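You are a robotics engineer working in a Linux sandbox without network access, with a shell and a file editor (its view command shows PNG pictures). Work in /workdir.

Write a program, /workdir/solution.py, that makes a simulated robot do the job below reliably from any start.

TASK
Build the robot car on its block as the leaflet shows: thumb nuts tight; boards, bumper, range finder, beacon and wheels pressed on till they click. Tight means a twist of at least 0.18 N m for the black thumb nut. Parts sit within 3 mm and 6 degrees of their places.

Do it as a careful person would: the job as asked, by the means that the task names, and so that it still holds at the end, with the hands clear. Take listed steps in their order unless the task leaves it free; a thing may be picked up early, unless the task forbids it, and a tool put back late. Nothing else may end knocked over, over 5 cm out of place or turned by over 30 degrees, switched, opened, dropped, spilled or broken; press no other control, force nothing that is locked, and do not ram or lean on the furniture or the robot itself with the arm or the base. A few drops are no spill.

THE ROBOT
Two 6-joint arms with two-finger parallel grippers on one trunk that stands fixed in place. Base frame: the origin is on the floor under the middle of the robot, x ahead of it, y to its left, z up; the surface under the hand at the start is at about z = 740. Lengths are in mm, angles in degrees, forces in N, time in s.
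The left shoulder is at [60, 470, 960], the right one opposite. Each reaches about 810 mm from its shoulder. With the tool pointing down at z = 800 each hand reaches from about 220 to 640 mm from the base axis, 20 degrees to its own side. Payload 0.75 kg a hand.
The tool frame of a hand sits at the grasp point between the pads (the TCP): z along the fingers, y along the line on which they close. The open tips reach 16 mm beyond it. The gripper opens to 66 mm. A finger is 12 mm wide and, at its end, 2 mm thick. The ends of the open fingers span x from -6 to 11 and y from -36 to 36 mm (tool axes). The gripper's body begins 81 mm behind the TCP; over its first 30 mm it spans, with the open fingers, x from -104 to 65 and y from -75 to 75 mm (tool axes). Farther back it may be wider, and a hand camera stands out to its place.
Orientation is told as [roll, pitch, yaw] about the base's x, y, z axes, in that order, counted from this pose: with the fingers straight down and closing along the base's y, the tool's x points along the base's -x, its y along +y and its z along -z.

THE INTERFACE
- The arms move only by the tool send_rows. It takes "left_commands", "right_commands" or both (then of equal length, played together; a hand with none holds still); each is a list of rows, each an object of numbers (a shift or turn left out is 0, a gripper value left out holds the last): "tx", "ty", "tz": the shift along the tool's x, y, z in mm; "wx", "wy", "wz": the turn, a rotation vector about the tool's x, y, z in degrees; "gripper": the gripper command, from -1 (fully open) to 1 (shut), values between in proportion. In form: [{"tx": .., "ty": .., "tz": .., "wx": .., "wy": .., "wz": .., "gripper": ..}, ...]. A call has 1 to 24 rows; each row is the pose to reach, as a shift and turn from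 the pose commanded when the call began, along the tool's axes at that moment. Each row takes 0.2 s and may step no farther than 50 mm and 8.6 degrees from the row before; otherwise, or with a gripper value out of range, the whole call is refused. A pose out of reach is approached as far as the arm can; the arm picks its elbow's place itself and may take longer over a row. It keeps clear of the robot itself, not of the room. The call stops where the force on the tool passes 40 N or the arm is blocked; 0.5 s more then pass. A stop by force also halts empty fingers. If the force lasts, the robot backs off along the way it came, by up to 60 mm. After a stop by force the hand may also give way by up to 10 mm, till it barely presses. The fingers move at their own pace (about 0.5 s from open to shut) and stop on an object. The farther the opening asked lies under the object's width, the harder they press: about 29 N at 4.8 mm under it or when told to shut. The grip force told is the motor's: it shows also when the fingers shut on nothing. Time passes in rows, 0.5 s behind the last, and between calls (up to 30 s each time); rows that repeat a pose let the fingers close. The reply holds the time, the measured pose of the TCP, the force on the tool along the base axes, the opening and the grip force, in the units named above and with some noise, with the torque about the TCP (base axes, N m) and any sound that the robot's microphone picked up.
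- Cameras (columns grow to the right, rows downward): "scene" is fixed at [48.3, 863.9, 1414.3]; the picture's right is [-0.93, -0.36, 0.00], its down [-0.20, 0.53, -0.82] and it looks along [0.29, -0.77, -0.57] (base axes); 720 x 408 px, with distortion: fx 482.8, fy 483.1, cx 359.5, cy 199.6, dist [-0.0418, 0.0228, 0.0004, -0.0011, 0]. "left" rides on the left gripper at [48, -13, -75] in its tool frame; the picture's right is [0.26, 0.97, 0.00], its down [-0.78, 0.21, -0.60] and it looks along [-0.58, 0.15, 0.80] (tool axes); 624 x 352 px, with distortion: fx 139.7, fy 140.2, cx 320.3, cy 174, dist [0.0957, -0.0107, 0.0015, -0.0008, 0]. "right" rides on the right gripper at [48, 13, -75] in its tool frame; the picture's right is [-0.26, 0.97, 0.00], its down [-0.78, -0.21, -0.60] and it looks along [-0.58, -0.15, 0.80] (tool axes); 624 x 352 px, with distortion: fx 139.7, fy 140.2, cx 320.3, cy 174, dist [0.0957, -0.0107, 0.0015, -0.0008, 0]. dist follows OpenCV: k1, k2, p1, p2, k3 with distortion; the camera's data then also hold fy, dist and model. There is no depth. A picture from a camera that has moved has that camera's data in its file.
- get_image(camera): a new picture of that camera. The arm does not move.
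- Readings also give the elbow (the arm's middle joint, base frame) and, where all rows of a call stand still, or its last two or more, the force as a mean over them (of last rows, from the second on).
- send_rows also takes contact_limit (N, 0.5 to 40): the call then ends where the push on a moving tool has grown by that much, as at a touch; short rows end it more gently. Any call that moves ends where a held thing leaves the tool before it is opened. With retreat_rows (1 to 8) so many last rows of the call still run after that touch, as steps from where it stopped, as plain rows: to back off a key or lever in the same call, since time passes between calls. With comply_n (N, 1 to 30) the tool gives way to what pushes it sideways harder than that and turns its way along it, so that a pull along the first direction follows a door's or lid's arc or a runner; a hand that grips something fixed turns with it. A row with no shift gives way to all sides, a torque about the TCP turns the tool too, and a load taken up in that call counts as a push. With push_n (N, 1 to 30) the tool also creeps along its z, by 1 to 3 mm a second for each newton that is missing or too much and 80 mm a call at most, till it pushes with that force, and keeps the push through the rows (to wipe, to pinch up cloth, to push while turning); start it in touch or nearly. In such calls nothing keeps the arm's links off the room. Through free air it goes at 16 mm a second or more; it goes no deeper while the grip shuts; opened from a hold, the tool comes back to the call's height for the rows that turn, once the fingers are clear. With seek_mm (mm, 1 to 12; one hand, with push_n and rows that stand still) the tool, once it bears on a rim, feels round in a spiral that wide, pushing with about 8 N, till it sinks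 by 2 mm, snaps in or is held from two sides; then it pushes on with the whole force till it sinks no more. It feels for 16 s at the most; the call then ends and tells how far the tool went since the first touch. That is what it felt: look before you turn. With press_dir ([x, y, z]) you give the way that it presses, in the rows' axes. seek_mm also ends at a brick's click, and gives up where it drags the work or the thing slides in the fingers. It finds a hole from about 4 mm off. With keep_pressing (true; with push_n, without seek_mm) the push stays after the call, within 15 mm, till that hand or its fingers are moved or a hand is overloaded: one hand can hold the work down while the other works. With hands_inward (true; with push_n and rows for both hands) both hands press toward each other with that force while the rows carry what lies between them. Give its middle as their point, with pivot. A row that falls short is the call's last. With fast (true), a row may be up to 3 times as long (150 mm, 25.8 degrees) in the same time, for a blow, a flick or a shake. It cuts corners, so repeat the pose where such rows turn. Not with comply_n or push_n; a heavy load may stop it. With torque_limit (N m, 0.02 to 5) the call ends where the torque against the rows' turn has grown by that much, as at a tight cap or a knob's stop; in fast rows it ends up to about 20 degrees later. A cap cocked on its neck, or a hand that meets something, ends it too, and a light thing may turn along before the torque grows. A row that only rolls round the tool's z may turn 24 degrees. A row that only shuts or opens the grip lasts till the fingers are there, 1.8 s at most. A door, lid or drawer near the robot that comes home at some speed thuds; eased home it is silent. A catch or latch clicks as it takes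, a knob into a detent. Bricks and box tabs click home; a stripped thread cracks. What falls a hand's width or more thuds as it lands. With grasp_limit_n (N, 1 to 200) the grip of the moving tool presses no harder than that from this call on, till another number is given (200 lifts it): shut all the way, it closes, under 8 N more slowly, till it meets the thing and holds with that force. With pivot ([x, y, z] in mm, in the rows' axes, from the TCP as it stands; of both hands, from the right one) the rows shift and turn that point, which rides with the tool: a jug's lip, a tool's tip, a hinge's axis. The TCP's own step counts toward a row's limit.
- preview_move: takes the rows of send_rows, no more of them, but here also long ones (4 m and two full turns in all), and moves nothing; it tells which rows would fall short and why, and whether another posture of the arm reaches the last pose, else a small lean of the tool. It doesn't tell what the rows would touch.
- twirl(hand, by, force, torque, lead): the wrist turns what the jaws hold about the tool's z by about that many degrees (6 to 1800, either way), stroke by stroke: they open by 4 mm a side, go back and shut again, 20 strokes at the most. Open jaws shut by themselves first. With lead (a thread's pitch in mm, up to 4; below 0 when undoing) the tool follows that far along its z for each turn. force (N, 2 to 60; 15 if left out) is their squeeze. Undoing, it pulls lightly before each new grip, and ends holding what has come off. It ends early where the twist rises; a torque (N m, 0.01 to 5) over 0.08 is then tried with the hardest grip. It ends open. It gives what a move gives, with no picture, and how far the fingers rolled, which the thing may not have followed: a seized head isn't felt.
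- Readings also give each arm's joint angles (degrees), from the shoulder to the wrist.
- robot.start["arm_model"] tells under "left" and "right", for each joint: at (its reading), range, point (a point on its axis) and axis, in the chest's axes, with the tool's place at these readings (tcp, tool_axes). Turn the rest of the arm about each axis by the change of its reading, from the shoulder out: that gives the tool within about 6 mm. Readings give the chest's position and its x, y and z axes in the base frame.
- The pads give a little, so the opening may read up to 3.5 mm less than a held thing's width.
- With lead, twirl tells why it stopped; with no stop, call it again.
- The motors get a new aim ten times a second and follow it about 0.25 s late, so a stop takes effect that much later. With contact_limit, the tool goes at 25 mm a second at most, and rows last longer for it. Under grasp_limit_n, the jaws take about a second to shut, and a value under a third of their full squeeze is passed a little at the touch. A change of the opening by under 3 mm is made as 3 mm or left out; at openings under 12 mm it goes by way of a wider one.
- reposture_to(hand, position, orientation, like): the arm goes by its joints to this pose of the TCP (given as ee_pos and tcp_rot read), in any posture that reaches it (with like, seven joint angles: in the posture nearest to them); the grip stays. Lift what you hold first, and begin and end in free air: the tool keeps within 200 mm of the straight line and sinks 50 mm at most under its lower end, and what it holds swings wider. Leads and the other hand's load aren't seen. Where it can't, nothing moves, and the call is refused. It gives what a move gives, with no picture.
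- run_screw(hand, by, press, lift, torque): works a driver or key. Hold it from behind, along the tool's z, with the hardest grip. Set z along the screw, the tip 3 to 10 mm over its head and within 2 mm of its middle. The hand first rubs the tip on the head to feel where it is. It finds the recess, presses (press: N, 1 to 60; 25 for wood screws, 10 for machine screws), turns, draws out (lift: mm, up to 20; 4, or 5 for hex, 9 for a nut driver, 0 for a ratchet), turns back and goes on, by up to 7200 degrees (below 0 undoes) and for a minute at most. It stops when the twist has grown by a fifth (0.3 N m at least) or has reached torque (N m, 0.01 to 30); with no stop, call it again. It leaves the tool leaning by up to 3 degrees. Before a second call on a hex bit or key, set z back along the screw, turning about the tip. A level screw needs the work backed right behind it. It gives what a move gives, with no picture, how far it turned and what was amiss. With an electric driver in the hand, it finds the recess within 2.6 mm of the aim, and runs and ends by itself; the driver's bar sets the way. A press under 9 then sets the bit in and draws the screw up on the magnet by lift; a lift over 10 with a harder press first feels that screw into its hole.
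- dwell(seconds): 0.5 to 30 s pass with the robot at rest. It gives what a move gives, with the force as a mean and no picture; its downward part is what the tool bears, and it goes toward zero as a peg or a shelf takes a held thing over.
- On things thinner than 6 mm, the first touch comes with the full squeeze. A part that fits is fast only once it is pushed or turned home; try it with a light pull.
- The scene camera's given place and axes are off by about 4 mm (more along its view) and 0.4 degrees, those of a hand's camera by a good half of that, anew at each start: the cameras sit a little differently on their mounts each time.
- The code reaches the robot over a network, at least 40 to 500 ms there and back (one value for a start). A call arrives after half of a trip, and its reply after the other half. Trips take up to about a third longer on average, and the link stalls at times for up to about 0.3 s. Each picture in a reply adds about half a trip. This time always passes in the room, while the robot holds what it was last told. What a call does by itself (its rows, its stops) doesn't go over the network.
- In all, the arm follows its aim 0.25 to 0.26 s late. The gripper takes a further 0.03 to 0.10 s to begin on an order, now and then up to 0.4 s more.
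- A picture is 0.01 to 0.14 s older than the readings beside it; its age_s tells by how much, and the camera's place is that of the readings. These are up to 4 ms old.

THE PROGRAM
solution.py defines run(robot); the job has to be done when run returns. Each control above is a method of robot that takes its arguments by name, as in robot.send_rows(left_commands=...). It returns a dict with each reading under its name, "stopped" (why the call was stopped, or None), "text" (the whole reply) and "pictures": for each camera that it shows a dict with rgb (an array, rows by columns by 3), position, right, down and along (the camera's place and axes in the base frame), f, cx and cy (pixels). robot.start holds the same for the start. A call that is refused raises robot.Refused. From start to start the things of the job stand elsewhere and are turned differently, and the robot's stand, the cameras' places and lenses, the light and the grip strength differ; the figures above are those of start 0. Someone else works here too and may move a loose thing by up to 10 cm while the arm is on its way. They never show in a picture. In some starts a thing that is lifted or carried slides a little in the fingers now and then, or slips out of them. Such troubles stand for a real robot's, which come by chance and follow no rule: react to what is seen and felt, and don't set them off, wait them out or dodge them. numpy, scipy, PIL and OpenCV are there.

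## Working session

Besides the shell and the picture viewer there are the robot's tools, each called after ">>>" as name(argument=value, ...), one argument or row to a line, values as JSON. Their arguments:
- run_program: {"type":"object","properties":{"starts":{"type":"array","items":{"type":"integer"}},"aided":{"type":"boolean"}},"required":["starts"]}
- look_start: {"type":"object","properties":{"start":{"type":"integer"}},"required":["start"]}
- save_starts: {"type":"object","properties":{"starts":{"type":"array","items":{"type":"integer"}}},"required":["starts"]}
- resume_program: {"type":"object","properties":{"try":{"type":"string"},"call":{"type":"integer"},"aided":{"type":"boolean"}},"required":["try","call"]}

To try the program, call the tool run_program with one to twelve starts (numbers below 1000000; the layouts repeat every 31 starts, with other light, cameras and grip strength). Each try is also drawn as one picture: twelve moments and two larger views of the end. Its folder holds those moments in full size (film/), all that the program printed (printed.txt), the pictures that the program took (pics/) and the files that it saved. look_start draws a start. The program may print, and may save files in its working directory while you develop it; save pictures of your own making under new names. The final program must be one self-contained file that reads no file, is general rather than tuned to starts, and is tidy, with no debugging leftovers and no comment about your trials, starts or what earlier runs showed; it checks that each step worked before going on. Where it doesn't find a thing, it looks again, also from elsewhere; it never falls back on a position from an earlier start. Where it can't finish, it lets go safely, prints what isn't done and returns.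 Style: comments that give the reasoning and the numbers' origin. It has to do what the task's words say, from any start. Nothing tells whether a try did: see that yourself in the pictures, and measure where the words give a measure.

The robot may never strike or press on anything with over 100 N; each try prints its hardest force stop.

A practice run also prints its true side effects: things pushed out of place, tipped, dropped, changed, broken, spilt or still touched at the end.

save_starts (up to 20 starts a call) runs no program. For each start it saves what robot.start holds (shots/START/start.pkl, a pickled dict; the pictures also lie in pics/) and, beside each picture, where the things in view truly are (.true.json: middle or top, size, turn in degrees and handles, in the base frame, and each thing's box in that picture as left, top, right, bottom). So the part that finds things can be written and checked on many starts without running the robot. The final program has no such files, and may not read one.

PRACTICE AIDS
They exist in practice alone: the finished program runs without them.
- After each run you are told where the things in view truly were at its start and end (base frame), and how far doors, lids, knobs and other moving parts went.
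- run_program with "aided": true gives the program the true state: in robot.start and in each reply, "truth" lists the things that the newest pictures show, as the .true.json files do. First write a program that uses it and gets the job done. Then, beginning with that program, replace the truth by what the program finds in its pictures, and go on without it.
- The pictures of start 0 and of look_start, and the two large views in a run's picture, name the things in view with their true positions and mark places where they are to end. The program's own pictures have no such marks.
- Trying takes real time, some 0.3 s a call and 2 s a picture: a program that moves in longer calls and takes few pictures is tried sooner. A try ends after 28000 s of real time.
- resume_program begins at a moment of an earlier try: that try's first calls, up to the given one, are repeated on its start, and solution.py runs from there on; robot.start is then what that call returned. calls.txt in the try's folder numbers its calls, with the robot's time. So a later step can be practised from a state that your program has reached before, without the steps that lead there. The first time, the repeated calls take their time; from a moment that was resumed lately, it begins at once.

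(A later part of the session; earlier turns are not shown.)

```bash
cd /workdir && wc -l src/*.py dev/*.py
```

```text
   150 src/a_geometry.py
   211 src/b_models.py
   263 src/c_vision.py
   145 src/d_search.py
   231 src/e_arm.py
    92 src/f_kit.py
   209 src/g_bench.py
   133 src/h_plan.py
    83 dev/base.py
    37 dev/base0.py
     6 dev/build.py
   108 dev/bundle.py
   145 dev/collect6.py
    27 dev/det.py
    35 dev/harness.py
    23 dev/kin0.py
    10 dev/kinerr.py
    24 dev/lib.py
    21 dev/models0.py
    10 dev/params.py
    39 dev/view.py
    38 dev/vv.py
  2040 total
```

```bash
cd /workdir && cat src/a_geometry.py src/b_models.py
```

```text
import copy
import itertools

import cv2
import numpy as np
from scipy.linalg import block_diag
from scipy.spatial import ConvexHull
from scipy.spatial.transform import Rotation

# ----------------------------------------------------------------------------------------------
# Poses: 4 x 4 matrices, mm and degrees.
# ----------------------------------------------------------------------------------------------

X, Y, Z = np.eye(3)


def turn(vector):
    """The rotation matrix of a rotation vector in degrees."""
    return cv2.Rodrigues(np.radians(np.array(vector, float)))[0]


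def turn_of(R):
    """The rotation vector of a rotation matrix, in degrees."""
    return Rotation.from_matrix(R[:3, :3]).as_rotvec(degrees=True)


def pose(position=(0, 0, 0), R=np.eye(3)):
    T = np.eye(4)
    T[:3, :3], T[:3, 3] = R, position
    return T


def flat(x, y, z, yaw=0.0):
    """A level pose."""
    return pose((x, y, z), turn(Z * yaw))


def inverse(T):
    return pose(-T[:3, :3].T @ T[:3, 3], T[:3, :3].T)


def apply(T, points):
    return np.asarray(points, float) @ T[:3, :3].T + T[:3, 3]


def step(six):
    """The pose of a shift and a rotation vector."""
    return pose(six[:3], turn(six[3:]))


def step_of(T):
    return np.r_[T[:3, 3], turn_of(T)]


def adjoint(T):
    """Turns a small six-step in the frame T into the same motion in the frame that T is given in."""
    R = T[:3, :3]
    return np.block([[R, np.radians(np.cross(T[:3, 3], R.T).T)], [np.zeros((3, 3)), R]])


def shifted(T, shift):
    """T, moved along the axes of the frame that it is given in."""
    return pose(T[:3, 3] + shift, T[:3, :3])


def heading(vector):
    return np.degrees(np.arctan2(vector[1], vector[0]))


def wrap(angle, period=360.0):
    return (angle + period / 2) % period - period / 2


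def norm(vector):
    return float(np.linalg.norm(vector))


class Solid:
    """A convex solid of one colour: its corners, and its faces as normal . x <= offset."""

    def __init__(self, corners, colour):
        self.corners = np.array(corners, float)
        planes = np.unique(ConvexHull(self.corners).equations.round(5), axis=0)
        self.normals, self.offsets = planes[:, :3], -planes[:, 3]
        self.colour = np.array(colour, np.float32)


def box(xs, ys, zs, colour):
    return Solid(list(itertools.product(xs, ys, zs)), colour)


def prism(outline, ends, colour, axis=2):
    """An outline (in the two other coordinates) drawn out along an axis."""
    return Solid([np.insert(np.array(p, float), axis, e) for e in ends for p in outline], colour)


def circle(centre, radius, sides=16):
    a = (np.arange(sides) + 0.5) * 2 * np.pi / sides
    return np.array(centre) + np.c_[np.cos(a), np.sin(a)] * radius * 2 / (1 + np.cos(np.pi / sides))


def rod(centre, radius, ends, colour, axis=2, sides=16):
    return prism(circle(centre, radius, sides), ends, colour, axis)


def turned(profile, colour, axis=2, sides=16):
    """A body of revolution from (radius, height) pairs."""
    return Solid([np.insert(p, axis, h) for r, h in profile for p in circle((0, 0), r, sides)], colour)


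def rounded(xs, ys, radius):
    """The outline of a rectangle with round corners."""
    return [(x - sx * radius * (1 - np.cos(a)), y - sy * radius * (1 - np.sin(a)))
            for x, sx in zip(xs, (-1, 1)) for y, sy in zip(ys, (-1, 1))
            for a in np.linspace(0, np.pi / 2, 4)]


class Node:
    """Something with a pose T in its parent's frame, and solids if it can be seen.

    expected and covariance (of a six-step along its own axes) are what is known of T before a
    picture is fitted.
    """

    def __init__(self, name, T, solids=(), parent=None):
        self.name, self.T, self.solids, self.parent = name, T.copy(), list(solids), parent
        self.expected, self.covariance = T.copy(), np.eye(6)
        self.corners = np.vstack([s.corners for s in self.solids] or [np.zeros(3)])
        self.low, self.high = self.corners.min(0), self.corners.max(0)
        self.middle = (self.low + self.high) / 2

    def world(self):
        return self.T if self.parent is None else self.parent.world() @ self.T

    def centre(self):
        return apply(self.world(), self.middle)

    def chain(self):
        return [self] + ([] if self.parent is None else self.parent.chain())

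    def expect(self, spread, frame=None):
        """Take it to be where it is, give or take a spread along and about the axes of a frame."""
        A = np.eye(6) if frame is None else adjoint(inverse(self.world()) @ frame)
        self.expected, self.covariance = self.T.copy(), A @ np.diag(np.square(spread)) @ A.T
        return self

    def attach(self, parent):
        """Hang this on another parent (None: the room) without moving it."""
        T = self.world()
        self.T, self.parent = (T if parent is None else inverse(parent.world()) @ T), parent


# ----------------------------------------------------------------------------------------------
# The kit. Sizes are measured from close pictures of the parts; colours are as they appear beside
# the table's top when that is balanced to TABLE. Each part is drawn as it sits in the car, whose
# frame has x toward the rear, y across and z up from the chassis; the origin is under its middle.
# ----------------------------------------------------------------------------------------------

TABLE, WALL, PAPER, WOOD = (150, 168, 176), (185, 183, 175), (235, 233, 222), (195, 160, 110)
BLUE, BLACK, DARK = (62, 118, 195), (52, 52, 52), (42, 42, 42)
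YELLOW, RIM, BRASS, ORANGE, AMBER = (222, 190, 28), (135, 110, 18), (147, 127, 68), (226, 112, 48), (215, 138, 45)
WHITE, LIGHT, GREY, STEEL = (225, 225, 220), (195, 195, 193), (146, 146, 148), (155, 150, 140)
RED, GREEN, PURPLE, CREAM = (165, 48, 48), (52, 76, 62), (88, 72, 100), (195, 186, 155)
SIDES = (-1, 1)


def mirrored(half):
    return half + [(x, -y) for x, y in half]


def bay(front, rear, side, leg, heights):
    """Four corner guides, 2 mm thick, round the space front..rear by -side..side."""
    return [wall for x, out in ((front, -1), (rear, 1)) for s in SIDES for wall in (
        box((x, x + 2 * out), (s * (side + 2), s * (side - leg)), heights, BLACK),
        box((x + 2 * out, x - leg * out), (s * side, s * (side + 2)), heights, BLACK))]


def chassis_model():
    end, narrow, wide, under = P(113), P(40), P(54.9), (P(-2.3), 0)
    neck, hip, rump, corner = P(-45), P(92), P(104), P(5.9)
    solids = [prism(mirrored([(-end, narrow - corner), (corner - end, narrow), (end - corner, narrow),
                              (end, narrow - corner)]), under, BLUE),
              prism(mirrored([(P(-56.9), narrow), (neck, wide), (hip, wide), (rump, narrow)]), under, BLUE)]
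    solids += bay(P(-110), P(-94), P(20.9), P(5.5), (0, P(5.1)))         # bumper
    solids += bay(P(-63.5), P(-18.5), P(22.4), P(7.5), (0, P(5.6)))  # driver board
    solids += bay(P(-11.6), P(21.5), P(29.9), P(8.5), (0, P(9)))       # cell pack
    nose, tail, inner, outer, high = P(24.2), P(91), P(31.9), P(51.9), (0, P(7.8))
    rails, slot, pitch, lane = ((P(44), P(51.9)), (P(71), P(89))), P(-28.5), P(20), P(45.5)
    for s in SIDES:                                                  # motor bays and slots
        solids += [box(xs, (s * inner, s * outer), high, BLACK) for xs in ((nose - 2, nose), (tail, tail + 2))]
        solids += [box(xs, (s * a, s * b), high, BLACK) for xs in rails
                   for a, b in ((inner - 2, inner), (outer, outer + 2))]
        solids += [box((slot + k * pitch - 5.5, slot + k * pitch + 5.5), (s * (lane - 1.5), s * (lane + 1.5)),
                       (0, 0.05), (120, 135, 145)) for k in range(3)]
    return solids


def stud_model():
    """Only the threaded ends can be seen well: the polished shanks mirror the chassis."""
    radius, ends = P(3.1), (P(44), P(57))
    return [rod((s * 75, 0), radius, ends, LIGHT) for s in SIDES]


def block_model():
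    floor, top, half, side, end, inner, outer = P(-43.7), P(-36.6), P(51.8), P(44.6), P(127.3), P(87), P(116.6)
    return [box((-end, end), (-half, half), (floor, top), WOOD)] + [
        box((s * inner, s * outer), (-side, side), (top, -3), WOOD) for s in SIDES]


def deck_model():
    top = P(4.6)
    solids = [prism(rounded((-114.5, 114.5), (-43, 43), P(6.1)), (0, top), LIGHT)]
    high = (top, P(9.7))
    solids += bay(P(-111.6), P(-93.5), P(15), P(5.5), high)          # range finder
    solids += bay(P(-58.6), P(-12.8), P(38.9), P(8.5), high)           # breadboard
    solids += bay(P(-3.9), P(58.6), P(39.8), P(8.6), high)               # controller board
    front, rear, side, tall = P(91.8), P(111), P(14.1), (top, P(22.7))   # battery pocket
    solids += [box(xs, (-side - 2, side + 2), tall, BLACK) for xs in ((front - 2, front), (rear, rear + 2))]
    solids += [box((front, rear), (s * side, s * (side + 2)), tall, BLACK) for s in SIDES]
    centre = (P(-74.6), P(-30))                                      # beacon ring
    inner, outer = circle(centre, P(6.6), 10), circle(centre, P(8.9), 10)
    solids += [prism([inner[k - 1], inner[k], outer[k - 1], outer[k]], high, BLACK) for k in range(10)]
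    paint, y, barb, head, shaft = (top, top + 0.05), P(28.4), P(-74.1), P(9), P(3.1)
    solids += [prism([(P(-82.9), y), (barb, y - head), (barb, y + head)], paint, (215, 45, 40)),
               box((barb, P(-67.1)), (y - shaft, y + shaft), paint, (215, 45, 40))]
    return solids + [rod((s * 75, 0), 3.5, paint, (95, 90, 85)) for s in SIDES]


def motor_model(s):
    """s is the side of the car that it goes on; the long end of its shaft points there."""
    half, neck, can, cap, flats, strap = P(9.1), P(-4.6), P(-15.4), P(-25.6), P(8.5), P(9.2)

    def barrel(xs, radius, colour):
        return prism(np.clip(circle((0, 11), radius), (-flats, 0), (flats, 23)), xs, colour, 0)

    low, high, r = P(7.8), P(14.1), P(9.5)
    return [prism(rounded((neck, P(32.3)), (0, P(21.6)), 2.5), (-half, half), YELLOW, 1),
            barrel((can, neck), P(10.3), YELLOW), barrel((cap, can), r, STEEL), barrel((P(-30.6), cap), r, DARK),
            box((P(-32.2), can), (-strap, strap), (low, high), (165, 165, 160)),
            rod((P(20.9), 11), 2.7, (s * P(-14), s * P(21.6)), WHITE, 1, 10)]


def clamp_model():
    half, under, top, block_end = P(11.2), 5, P(10), P(31)
    tab, inner, outer = P(5.9), P(16.1), P(39.9)
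    return [prism(rounded((-half, half), (-51, 51), P(6.2)), (under, top), GREY),
            box((-half, half), (-block_end, block_end), (0, under), GREY),
            rod((0, 0), P(3.5), (top, top + 0.05), DARK)] + [
        box((-tab, tab), (s * inner, s * outer), (top, 18), (162, 162, 164)) for s in SIDES]


def cells_model():
    half, end, inside, apart, radius, top = P(14.8), P(28.9), P(24.5), P(8), P(7.3), P(29.6)
    return ([box((-half, half), (s * inside, s * end), (0, top), DARK) for s in SIDES]
            + [rod((s * apart, z), radius, (-inside, inside), CREAM, 1, 12) for z in (7.5, 22.4) for s in SIDES]
            + [box((-1.5, 1.5), (-inside, inside), (0, P(27.6)), DARK),
               box((-half, half), (-inside, inside), (P(12.1), P(19)), DARK)])


def driver_model():
    top, high, blue, sink, caps = P(5.7), P(15.8), (70, 95, 150), P(11.4), P(16.1)
    sides, inner, outer = (P(2), P(12.2)), P(13), P(20)
    return [box((-21.5, 21.5), (-21.5, 21.5), (0, 4), (150, 145, 135)),
            box((-21.5, 21.5), (-21.5, 21.5), (4, top), (115, 48, 48)),
            box((P(-20.8), P(-5.1)), (-sink, sink), (top, P(29.3)), DARK),
            box((P(14), P(21)), (P(-14.3), P(1.1)), (top, high), blue),
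            rod((P(3.3), P(-5.9)), 3.3, (caps - 1, caps), WHITE, sides=10),
            rod((P(8.8), P(6.5)), 3.3, (caps - 1, caps), WHITE, sides=10)] + [
        box(sides, (s * inner, s * outer), (top, high), blue) for s in SIDES]


def bumper_model():
    half, under, end, strip = P(6.7), P(6.6), P(49.9), P(48.5)
    return [prism(rounded((-half, half), (-end, end), 2), (under, P(19.8)), ORANGE),
            box((P(-10.8), -half), (-strip, strip), (P(7.6), P(18.7)), BLACK),
            box((-7, 7), (-20, 20), (0, under), ORANGE)]


def spacer_model(length):
    return [rod((0, 0), P(7.8), (0, length), BRASS), rod((0, 0), P(3.4), (length, length + 0.05), (70, 55, 25))]


def nut_model():
    under, top = P(5.2), P(14.9)
    return [rod((0, 0), P(12.7), (under, top), BLACK, sides=20), rod((0, 0), 7, (0, under), BLACK),
            rod((0, 0), 3, (top, top + 0.05), (15, 15, 15))]


def controller_model():
    half, end, tray, top, header = P(30.3), P(38.9), 8, 9.6, P(17.7)
    x, y, r = P(11.4), P(7.6), P(7)
    return [box((-half, half), (-end, end), (0, tray), WHITE),
            box((P(-27), P(27.1)), (P(-35.9), P(36)), (tray, top), GREEN),
            box((P(-25.7), P(-23)), (P(-15.7), P(32.2)), (top, header), DARK),
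            box((P(23.4), P(26)), (P(-6), P(32)), (top, header), DARK),
            box((P(-18.9), P(-7)), (P(-40), P(-23.9)), (top, P(20.4)), LIGHT),
            box((P(10.2), P(20.7)), (P(-36), P(-27.1)), (top, P(19.2)), DARK),
            box((P(0.2), P(9.8)), (P(23.6), P(34)), (top, 12), STEEL),
            rod((P(14.3), P(-11)), 3.2, (top, 15), WHITE, sides=10),
            rod((P(13.1), P(-18.4)), 3.2, (top, 15), WHITE, sides=10),
            box((P(-3.7), P(0)), (P(-25), P(-14.1)), (top, 13), STEEL),
            prism([(x - r, y), (x + r, y), (x, y - r), (x, y + r)], (top, top + 1.5), (70, 70, 72))]


def breadboard_model():
    half, end, top, field, outer, hole_x, hole_y = P(22), P(38), P(9.9), P(29.1), P(19.3), P(16), P(33.3)
    paint, nub, nubs = (top, top + 0.05), P(20.3), (0, P(7))
    return ([box((-half, half), (-end, end), (0, top), WHITE),
             box((-2, 2), (-end - 1.5, -end), nubs, WHITE),
             box((-outer, outer), (-field, field), paint, (200, 200, 195)),
             box((-1.2, 1.2), (-field, field), (top, top + 0.1), (120, 120, 116))]
            + [box((-half - 1.5, -half), (s * nub - 2, s * nub + 2), nubs, WHITE) for s in SIDES]
            + [rod((a * hole_x, b * hole_y), 2.3, paint, (110, 108, 102), sides=8) for a in SIDES for b in SIDES])


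def battery_model():
    half, end, top = P(8.5), P(13), P(46.1)
    return [prism(rounded((-half, half), (-end, end), 2), (0, top), PURPLE),
            box((1.2 - half, half - 1.2), (1.2 - end, end - 1.2), (top, top + 0.05), BLACK)] + [
        rod((0, s * 6.4), 3.3, (top, top + 2), STEEL, sides=8) for s in SIDES]


def finder_model():
    foot, sole, back, board, half, plate = P(13.9), P(6.9), P(9.1), P(3), P(22.4), P(11.9)
    return [box((P(-8), back), (-foot, foot), (0, sole), WHITE),
            box((board + 1.6, back), (-plate, plate), (sole, P(24.1)), WHITE),
            box((board, board + 1.6), (-half, half), (P(8.7), P(27.7)), RED)] + [
        rod((s * 13, 18.2), 8, (-9.5, board), (125, 128, 128), 0, 12) for s in SIDES]


def beacon_model():
    plug, base, radius, top = P(4.8), P(13.4), P(8.1), P(31.6)
    return [rod((0, 0), P(5.9), (0, plug), BLACK), rod((0, 0), P(8.9), (plug, base), BLACK),
            turned([(radius, base), (radius, top - 7), (0.85 * radius, top - 3.3), (0.5 * radius, top - 0.8),
                    (0.1, top)], AMBER)]


def wheel_model(s):
    """About its axle; the spokes face side s of the car."""
    half, shoulder, tread, wall, rim = P(12.7), P(10), P(32.5), P(29.7), P(25.7)
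    return [turned([(wall, -half), (tread, -shoulder), (tread, shoulder), (wall, half)], (50, 49, 49), 1, 24),
            rod((0, 0), rim, (-half - 0.05, half + 0.05), RIM, 1, 24)]


def leaflet_model():
    """An A3 card, from the middle of its lower edge; it leans back by 30 degrees."""
    return [prism([(0, 0), (2, 0), (150.5, 257), (148.5, 257)], (-210, 210), PAPER, 1)]


def finger_model(s):
    """In the tool's axes, from the inner face of its tip; s is its side. The wedge comes first."""
    tip, waist, root, grey = 16, P(-32.4), P(-55.2), (62, 62, 62)
    back, front, thick = P(-2.5), P(7.8), P(0.6)
    back_waist, front_waist, inner_waist, outer_waist = P(-20), P(17.1), P(4.9), P(23.5)
    back_root, inner_root, outer_root = P(-28), P(7.2), P(26.9)
    at_waist = [(x, s * y, waist) for x in (back_waist, front_waist) for y in (inner_waist, outer_waist)]
    knuckle = circle((P(16.7), P(-49.4)), P(9.6), 12)
    return [Solid([(x, s * y, tip) for x in (back, front) for y in (0, thick)] + at_waist, grey),
            Solid(at_waist + [(x, s * y, root) for x in (back_root, 15) for y in (inner_root, outer_root)], grey),
            prism(knuckle, (s * inner_root, s * outer_root), grey, 1),
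            box((P(-19.5), P(18)), (s * P(7.7), s * P(27.2)), (-82, root), grey)]
```

```bash
cd /workdir && cat src/c_vision.py src/d_search.py
```

```text
# ----------------------------------------------------------------------------------------------
# Seeing: draw the models as the camera should see them, and move them till the edges agree.
# ----------------------------------------------------------------------------------------------

FOCAL, WIDTH, HEIGHT = 160.0, 640, 368      # the undistorted picture; it covers the whole lens
CENTRE = np.array([WIDTH - 1, HEIGHT - 1]) / 2
HALF_PROFILE = 3.0                          # px to each side of an edge: twice the worst blur
PROFILE_STEP = 0.5
EDGE_NOISE = 1.0                            # px; generous, as neighbouring points err together


class View:
    """One picture of a hand camera, undistorted and balanced, with the node of its camera."""

    def __init__(self, picture, camera, balance=(1, 1, 1), blur=1.1):
        lens = np.array([[picture["f"], 0, picture["cx"] - 0.3], [0, picture["fy"], picture["cy"] - 0.3], [0, 0, 1]])
        ideal = np.array([[FOCAL, 0, CENTRE[0]], [0, FOCAL, CENTRE[1]], [0, 0, 1]])
        u, v = cv2.initUndistortRectifyMap(lens, np.array(picture["dist"], float), None, ideal,
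                                           (WIDTH, HEIGHT), cv2.CV_32FC1)
        rgb = np.asarray(picture["rgb"], np.float32)
        self.image = cv2.remap(rgb, u, v, cv2.INTER_CUBIC, borderMode=cv2.BORDER_REPLICATE)
        self.image *= np.float32(balance)
        self.usable = (u > 1) & (v > 1) & (u < rgb.shape[1] - 2) & (v < rgb.shape[0] - 2)
        self.camera, self.blur = camera, blur

    def pixels(self, points):
        p = apply(inverse(self.camera.world()), points)
        return CENTRE + FOCAL * p[..., :2] / np.maximum(p[..., 2:], 1e-3)

    def on_level(self, pixels, z):
        """Where the rays through these pixels meet the level z."""
        T, n = self.camera.world(), (np.asarray(pixels, float) - CENTRE) / FOCAL
        rays = n @ T[:3, :2].T + T[:3, 2]
        return T[:3, 3] + rays * (z - T[2, 3]) / np.minimum(rays[..., 2:], -1e-3)

    def window(self, nodes, margin):
        """The part of the picture (left, top, right, bottom) that these nodes cover."""
        eye = inverse(self.camera.world())
        spans = [extent(apply(eye @ n.world(), n.corners)) for n in nodes]
        spans = np.array([s for s in spans if s is not None]).reshape(-1, 4)
        if not len(spans):
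            return 0, 0, 0, 0
        low = np.clip(spans[:, :2].min(0) - margin, 0, (WIDTH, HEIGHT))
        high = np.clip(spans[:, 2:].max(0) + margin, 0, (WIDTH, HEIGHT))
        return (*low.astype(int), *np.ceil(high).astype(int))


def extent(corners):
    """The pixel box of a convex set of points in the camera's frame; None if it is out of view."""
    near = 3.0
    ahead = corners[:, 2] > near
    if not ahead.any():
        return None
    if not ahead.all():
        a, b = corners[ahead][:, None], corners[~ahead][None]
        cut = a + (b - a) * ((near - a[..., 2:]) / (b[..., 2:] - a[..., 2:]))
        corners = np.vstack([corners[ahead], cut.reshape(-1, 3)])
    p = CENTRE + FOCAL * corners[:, :2] / corners[:, 2:]
    low, high = p.min(0), p.max(0)
    if high[0] < 0 or high[1] < 0 or low[0] > WIDTH or low[1] > HEIGHT:
        return None
    return low[0], low[1], high[0], high[1]


def draw(view, nodes, window=(0, 0, WIDTH, HEIGHT), fine=2):
    """Render nodes: colour, 1 / depth and the number of the solid, at fine x fine per pixel.

    Along a ray, 1 / depth of a plane is linear in the pixel. A convex solid is hit where the last
    face that the ray enters is nearer than the first that it leaves.
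    """
    left, top, right, bottom = window
    xs = ((left - 0.5 + (np.arange((right - left) * fine) + 0.5) / fine - CENTRE[0]) / FOCAL).astype(np.float32)
    ys = ((top - 0.5 + (np.arange((bottom - top) * fine) + 0.5) / fine - CENTRE[1]) / FOCAL).astype(np.float32)
    nearness = np.zeros((len(ys), len(xs)), np.float32)
    face = np.zeros(nearness.shape, np.int32)
    colours, solid_of, owners = [np.float32([WALL])], [[-1]], []
    count, eye = 1, inverse(view.camera.world())
    for node in nodes:
        W = node.world()
        M = eye @ W
        for solid in node.solids:
            owners.append((node, solid))
            span = extent(apply(M, solid.corners))
            if span is None:
                continue
            u0, v0, u1, v1 = (int(min(max((s - o + 0.5) * fine + pad, 0), n)) for s, o, pad, n in
                              zip(span, (left, top) * 2, (-1, -1, 2, 2), (len(xs), len(ys)) * 2))
            normals = solid.normals @ M[:3, :3].T
            offsets = solid.offsets + normals @ M[:3, 3]
            front = offsets < 0
            if u1 <= u0 or v1 <= v0 or not front.any():
                continue
            k = (normals / np.where(np.abs(offsets) < 1e-6, 1e-6, offsets)[:, None]).astype(np.float32)
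            across = k[:, :1] * xs[u0:u1]
            down = k[:, 1:2] * ys[v0:v1] + k[:, 2:]
            entering = across[front][:, None, :] + down[front][:, :, None]
            enter = entering.min(0)
            leave = (across[~front][:, None, :] + down[~front][:, :, None]).max(0)
            hit = enter > np.maximum(leave, nearness[v0:v1, u0:u1], out=leave)
            shade = 0.72 + 0.28 * (solid.normals[front] @ W[2, :3])     # the light comes from above
            first = np.full(enter.shape, count, np.int32)
            for i in range(1, len(entering)):
                np.copyto(first, count + i, where=entering[i] == enter)
            np.copyto(nearness[v0:v1, u0:u1], enter, where=hit)
            np.copyto(face[v0:v1, u0:u1], first, where=hit)
            colours.append(np.float32(shade[:, None] * solid.colour))
            solid_of.append([len(owners) - 1] * len(shade))
            count += len(shade)
    return np.vstack(colours).take(face, 0), nearness, np.concatenate(solid_of).take(face), owners


def soften(colour, fine, blur):
    small = cv2.resize(colour, None, fx=1 / fine, fy=1 / fine, interpolation=cv2.INTER_AREA)
    return cv2.GaussianBlur(small, (0, 0), blur, borderType=cv2.BORDER_REPLICATE)


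def profiles(image, pixels, normals, half):
    """The colours on short lines across edges, each averaged over 2 px along its edge."""
    line = np.arange(-half, half + 0.01, PROFILE_STEP)
    at = pixels[:, None] + normals[:, None] * line[:, None]
    along = (normals[:, ::-1] * (1, -1))[:, None]
    return sum(cv2.remap(image, np.float32(at + side * along), None, cv2.INTER_LINEAR,
                         borderMode=cv2.BORDER_REPLICATE) for side in (-0.8, 0, 0.8)) / 3


class Edges:
    """Points on the drawn edges of the wanted nodes, and how well the picture matches each of
    them at every shift across the edge, up to reach pixels."""

    def __init__(self, view, nodes, wanted, reach):
        self.view, self.count = view, 0
        left, top, right, bottom = window = view.window(wanted, HALF_PROFILE + 3)
        if right - left < 8 or bottom - top < 8:
            return
        colour, nearness, number, owners = draw(view, nodes, window)
        drawn = soften(colour, 2, view.blur)
        rank = np.array([nodes.index(n) for n, _ in owners] + [-1])
        is_wanted = np.array([n in wanted for n, _ in owners] + [False])

        # An edge belongs to the nearer solid; where two touch, to the node that is listed later.
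        grey = colour @ np.float32([1.0, 1.3, 0.7])
        found = []
        for dv, du in ((0, 1), (1, 0)):
            v, u = np.nonzero(np.abs(grey[dv:, du:] - grey[:len(grey) - dv, :grey.shape[1] - du]) > 12)
            a, b = number[v, u], number[v + dv, u + du]
            second = nearness[v + dv, u + du] > nearness[v, u] * (1 + 0.02 * np.sign(rank[a] - rank[b]))
            own = np.where(second, b, a)
            near = np.where(second, nearness[v + dv, u + du], nearness[v, u])
            found.append(np.c_[(u + du / 2) / 2 - 0.25, (v + dv / 2) / 2 - 0.25, near, own][is_wanted[own]])
        found = np.vstack(found)

        # Keep the clearest straight piece of edge in each cell of 3 px.
        gx, gy = (cv2.Sobel(drawn, cv2.CV_32F, *d, scale=1 / 8) for d in ((1, 0), (0, 1)))
        u, v = np.round(found[:, :2]).astype(int).T
        xx, xy, yy = (cv2.blur((p * q) @ np.ones(3, np.float32), (3, 3))[v, u]
                      for p, q in ((gx, gx), (gx, gy), (gy, gy)))
        clear = np.hypot(xx - yy, 2 * xy)
        usable = cv2.erode(view.usable.astype(np.uint8), np.ones((7, 7)))[v + top, u + left] > 0
        keep = np.nonzero(usable & (clear > 0.6 * (xx + yy)) & (clear > 25))[0]
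        keep = keep[np.argsort(-clear[keep])]
        keep = keep[np.unique(u[keep] // 3 * 1000 + v[keep] // 3, return_index=True)[1]]
        if not len(keep):
            return
        angle = 0.5 * np.arctan2(2 * xy, xx - yy)[keep]
        self.normals, local = np.c_[np.cos(angle), np.sin(angle)], found[keep, :2]
        self.pixels, self.count = local + (left, top), len(keep)
        self.solids = [owners[int(i)][1] for i in found[keep, 3]]
        self.nodes, self.owner = nodes, rank[found[keep, 3].astype(int)]
        rays = np.c_[(self.pixels - CENTRE) / FOCAL, np.ones(len(keep))]
        depth, T = 1 / found[keep, 2:3], view.camera.world()
        self.points = apply(T, rays * depth)
        # How many pixels a point's picture moves across its edge per mm, along the room's axes.
        self.slopes = np.c_[self.normals, -(self.normals * rays[:, :2]).sum(1)] * FOCAL / depth @ T[:3, :3].T

        # Correlation ignores light and shade; contrast and hue have to be of the right kind, too.
        model = profiles(drawn, local, self.normals, HALF_PROFILE)
        seen = profiles(view.image, self.pixels, self.normals, HALF_PROFILE + reach)
        seen = np.lib.stride_tricks.sliding_window_view(seen, model.shape[1], 1)
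        model_mean, seen_mean = model.mean(1), seen.mean(3)
        model, seen = model - model_mean[:, None], seen - seen_mean[..., None]
        model_size = np.sqrt((model ** 2).sum((1, 2)))[:, None] + 1e-3
        seen_size = np.sqrt(np.einsum("nscl,nscl->ns", seen, seen)) + 1e-3
        self.correlation = np.einsum("nlc,nscl->ns", model, seen) / model_size / seen_size
        tint = np.log((seen_mean + 12).clip(1) / (model_mean[:, None] + 12))
        self.score = (np.clip((self.correlation - 0.5) / 0.5, 0, 1) ** 2
                      * np.exp(-0.5 * (np.log(seen_size / model_size) / 0.9) ** 2
                               - 0.5 * (tint.mean(2) / 0.7) ** 2 - 0.5 * tint.var(2) / 0.2 ** 2))
        self.shifts = np.arange(-reach, reach + 0.01, PROFILE_STEP)

        # The three best peaks of each point, placed between the samples by a parabola.
        before, mid, after = self.correlation[:, :-2], self.correlation[:, 1:-1], self.correlation[:, 2:]
        height = np.where((mid >= before) & (mid > after), self.score[:, 1:-1], 0)
        place = self.shifts[1:-1] + PROFILE_STEP * 0.5 * (after - before) / np.maximum(2 * mid - before - after, 1e-6)
        best = np.argsort(-height, 1)[:, :3]
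        self.peak_shift = np.take_along_axis(place, best, 1).clip(-reach, reach)
        self.peak_score = np.take_along_axis(height, best, 1)

    def jacobian(self, free):
        """Pixels across each edge per mm and degree of the free nodes' own six steps."""
        J = np.zeros((self.count, 6 * len(free)))
        for i, node in enumerate(free):
            moves = np.array([node in n.chain() for n in self.nodes], float)[self.owner]
            moves -= node in self.view.camera.chain()
            W = node.world()
            slopes, arms = self.slopes @ W[:3, :3], apply(inverse(W), self.points)
            J[:, 6 * i:6 * i + 6] = np.c_[slopes, np.cross(arms, slopes) * np.pi / 180] * moves[:, None]
        return J

    def of(self, node):
        return self.owner == self.nodes.index(node)

    def targets(self, predicted, width):
        """For each point the peak that best suits the predicted shift, and its weight."""
        weights = self.peak_score / (1 + ((self.peak_shift - predicted[:, None]) / width) ** 2) ** 2
        best = weights.argmax(1)[:, None]
        return np.take_along_axis(self.peak_shift, best, 1)[:, 0], np.take_along_axis(weights, best, 1)[:, 0]


def fit(views, nodes, free, wanted, reaches=(6, 3)):
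    """Move the free nodes till the edges of the wanted ones lie on those of the pictures.

    The free nodes are left with their new covariance. Returns for each wanted node how well its
    edge points were found where they belong (0 to 1) and how many there are.
    """
    prior = np.linalg.inv(block_diag(*(node.covariance for node in free)))
    for reach in reaches:
        sets = [e for e in (Edges(view, nodes, wanted, reach) for view in views) if e.count]
        jacobians = [e.jacobian(free) for e in sets]
        offset = np.concatenate([step_of(inverse(node.expected) @ node.T) for node in free])
        move = np.zeros(len(prior))
        for width in np.geomspace(reach * 0.7, max(reach * 0.15, 0.6), 7):
            H, g = prior.copy(), -prior @ offset
            for edges, J in zip(sets, jacobians):
                shift, weight = edges.targets(J @ move, width)
                weight = weight / EDGE_NOISE ** 2
                H += J.T @ (J * weight[:, None])
                g += J.T @ (weight * shift)
            move = np.linalg.solve(H, g)
        for i, node in enumerate(free):
            node.T = node.T @ step(move[6 * i:6 * i + 6])
    covariance = np.linalg.inv(H)
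    for i, node in enumerate(free):
        node.covariance = covariance[6 * i:6 * i + 6, 6 * i:6 * i + 6]
    agreement = {}
    for node in wanted:
        weights = np.concatenate([e.targets(J @ move, 1.5)[1][e.of(node)] for e, J in zip(sets, jacobians)] + [[]])
        agreement[node] = (weights.mean() if len(weights) else 0.0, len(weights))
    return agreement


def snap(view, nodes, wanted, node, steps, reach):
    """Try the node at each of these six-steps from where it is and move it to the best one."""
    edges = Edges(view, nodes, wanted, reach)
    if not edges.count:
        return 0.0
    some = np.arange(0, edges.count, 1 + edges.count // 400)
    shifts = steps @ edges.jacobian([node])[some].T
    index = np.round((shifts + reach) / PROFILE_STEP).astype(int).clip(-1, len(edges.shifts))
    total = np.pad(edges.score, ((0, 0), (0, 1)))[some, index].mean(1)
    node.T = node.T @ step(steps[total.argmax()])
    return float(total.max())


# ----------------------------------------------------------------------------------------------
# Searching: where would a model explain colours in the pictures that nothing known explains?
# ----------------------------------------------------------------------------------------------

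TABLE_TOP = 740.0
FARTHEST = 420.0        # mm from a camera; beyond it a small part covers too few pixels
ANY_COLOUR = 0.65       # the cost of a wrong colour on a part, which has print, shine and blurred detail


def tones(colour):
    """Brightness and two hues on a log scale, so that shade changes only the first."""
    c = np.log(np.maximum(colour, 0) + np.float32(12))
    return np.stack([(c[..., 0] + c[..., 1] + c[..., 2]) / 3, c[..., 0] - c[..., 1], c[..., 2] - c[..., 1]], -1)


def unlike(seen, model):
    """From 0 for the same tone toward 1. Strong hues vary more, and dark ones are noisier."""
    hue = 0.022 + 0.25 * np.maximum(np.hypot(model[..., 1], model[..., 2]) - 0.14, 0) + 1.5 * np.exp(-model[..., 0])
    d = seen - model
    far = ((d[..., 0] / 0.25) ** 2 + (d[..., 1] ** 2 + d[..., 2] ** 2) / hue ** 2) ** 2
    return far / (far + 50)


def surface(solids, count):
    """About count points spread evenly over the outside: places, normals, colours, area of each."""
    triangles, normals, colours = [], [], []
    for solid in solids:
        hull = ConvexHull(solid.corners)
        triangles.append(solid.corners[hull.simplices])
        normals.append(hull.equations[:, :3])
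        colours += [solid.colour] * len(hull.simplices)
    triangles, normals, colours = np.vstack(triangles), np.vstack(normals), np.array(colours)
    areas = np.linalg.norm(np.cross(*(triangles[:, 1:] - triangles[:, :1]).swapaxes(0, 1)), axis=1) / 2
    n = np.arange(4 * count) + 0.5
    which = np.searchsorted(np.cumsum(areas), n / len(n) * areas.sum())
    a, b = np.sqrt(n * 0.7548777 % 1), n * 0.5698403 % 1              # a low-discrepancy sequence
    points = np.einsum("nk,nkd->nd", np.c_[1 - a, a * (1 - b), a * b], triangles[which])
    outside = np.nonzero(distance(solids, points + 0.02 * normals[which]) > 0)[0]
    keep = outside[np.linspace(0, len(outside) - 1, min(count, len(outside))).astype(int)]
    return points[keep], normals[which[keep]], colours[which[keep]], areas.sum() * len(outside) / len(n) / len(keep)


def distance(solids, points):
    """How far each point is outside the solids at least; below 0 inside."""
    beyond = np.vstack([s.normals for s in solids]) @ points.T - np.concatenate([s.offsets for s in solids])[:, None]
    return np.maximum.reduceat(beyond, np.cumsum([0] + [len(s.offsets) for s in solids[:-1]])).min(0)


class Evidence:
    """A view whose camera stays where it was, and how badly known things explain each pixel."""

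    def __init__(self, view, known, hand):
        hidden = draw(view, hand, fine=1)[1] > 0
        self.view = copy.copy(view)
        self.view.camera = Node("camera", view.camera.world())
        self.view.usable = view.usable & (cv2.dilate(hidden.astype(np.uint8), np.ones((9, 9))) == 0)
        colour, nearness = draw(self.view, known, fine=1)[:2]
        bare = self.view.usable & np.all(colour == TABLE, 2) & (nearness > 1 / 300)
        if bare.sum() > 5000:                                  # the exposure differs between pictures
            self.view.image = view.image * np.float32(TABLE / np.median(view.image[bare], 0))
        self.tones = tones(cv2.GaussianBlur(self.view.image, (0, 0), 0.7))
        self.unexplained, self.nearness = np.zeros((2, HEIGHT, WIDTH), np.float32)
        self.explain(known)

    def explain(self, known, window=(0, 0, WIDTH, HEIGHT)):
        left, top, right, bottom = window
        if right > left and bottom > top:
            colour, nearness = draw(self.view, known, window, 1)[:2]
            there = np.s_[top:bottom, left:right]
            self.unexplained[there] = unlike(self.tones[there], tones(soften(colour, 1, self.view.blur)))
            self.nearness[there] = np.where(self.view.usable[there], nearness, 1)

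    def pixels(self, points):
        """For points in the camera's frame: their pixels' flat indices, and whether they show."""
        depth = np.maximum(points[..., 2], 1)
        u = (points[..., 0] / depth * FOCAL + (CENTRE[0] + 0.5)).clip(0, WIDTH - 1).astype(np.int32)
        v = (points[..., 1] / depth * FOCAL + (CENTRE[1] + 0.5)).clip(0, HEIGHT - 1).astype(np.int32)
        index = v * WIDTH + u
        return index, (self.nearness.take(index) * (depth - 8) < 1) & (depth > 20)


def oddness(evidence, points):
    """How unexplained each point looks on the whole, over the pictures that show it."""
    total, weight = np.zeros((2, len(points)))
    for e in evidence:
        p = apply(inverse(e.view.camera.T), points)
        index, shows = e.pixels(p)
        away = np.linalg.norm(p, axis=1)
        w = shows * (away < FARTHEST) / away ** 2
        total, weight = total + w * e.unexplained.take(index), weight + w
    return total / (weight + 1e-9)


def scores(evidence, skin, poses, shifts):
    """For each pose and shift of a thing, how much better it explains its pixels (-1 to 1)."""
    points, normals, colours, area = skin
    palette, colour_of = np.unique(colours, axis=0, return_inverse=True)
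    total, weight = np.zeros((2, len(poses), len(shifts)), np.float32)
    for e in evidence:
        eye = inverse(e.view.camera.T)
        moved = np.float32(shifts @ eye[:3, :3].T)
        centres = moved + apply(eye @ poses[0], points.mean(0))
        away = np.linalg.norm(centres, axis=1)
        near = np.nonzero((away < FARTHEST) & (centres[:, 2] > 0.2 * away))[0]
        if not len(near):
            continue
        toward = np.float32(-centres[near] / away[near, None] ** 3 * area * FOCAL ** 2)
        seen, unexplained = e.tones.reshape(-1, 3), e.unexplained.ravel()
        gains = np.concatenate([unexplained - np.minimum(unlike(seen, tone), ANY_COLOUR)
                                for tone in tones(np.float32(0.88 * palette))])
        for k, T in enumerate(poses):
            up = normals @ T[2, :3] > -0.5
            M = eye @ T
            index, shows = e.pixels(moved[near, None] + np.float32(apply(M, points[up])))
            w = np.maximum(toward @ np.float32(M[:3, :3] @ normals[up].T), 0) * shows
            total[k, near] += (w * gains.take(index + colour_of.ravel()[up] * len(seen))).sum(1)
            weight[k, near] += w.sum(1)
    return total / (weight + area * len(points) * 0.03)      # a glimpse of a corner counts for little


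def lattice(xs, ys, pitch):
    return np.array(list(itertools.product(np.arange(xs[0], xs[1] + 0.1, pitch),
                                           np.arange(ys[0], ys[1] + 0.1, pitch), [0.0])))


def search(evidence, skin, rests, yaws, shifts):
    """The best of these resting poses, turns and shifts, then of finer steps round it."""
    points = apply(rests[0], skin[0])
    middle = points.mean(0)
    shifts = shifts[oddness(evidence, shifts + middle) > 0.4]
    if not len(shifts):
        return -1.0, None
    # A thing has table round it; a patch of something large and unknown has not.
    ring = np.c_[circle(middle[:2], np.linalg.norm(points - middle, axis=1).max() + 10, 12), np.full(12, TABLE_TOP)]
    crowded = oddness(evidence, (shifts[:, None] + ring).reshape(-1, 3)).reshape(-1, 12).mean(1)
    poses = [flat(0, 0, 0, yaw) @ rest for rest in rests for yaw in yaws]
    for _ in range(2):
        table = scores(evidence, skin, [shifted(T, shifts[0]) for T in poses], shifts - shifts[0]) - 0.3 * crowded
        k, n = np.unravel_index(table.argmax(), table.shape)
        best, score, crowded = shifted(poses[k], shifts[n]), float(table[k, n]), np.ravel(crowded)[n % np.size(crowded)]
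        poses = [flat(0, 0, 0, yaw) @ poses[k] for yaw in ((-9, -6, -3, 0, 3, 6, 9) if len(yaws) > 1 else (0,))]
        shifts = shifts[n] + lattice((-6, 6), (-6, 6), 1.5)
    return score, best
```

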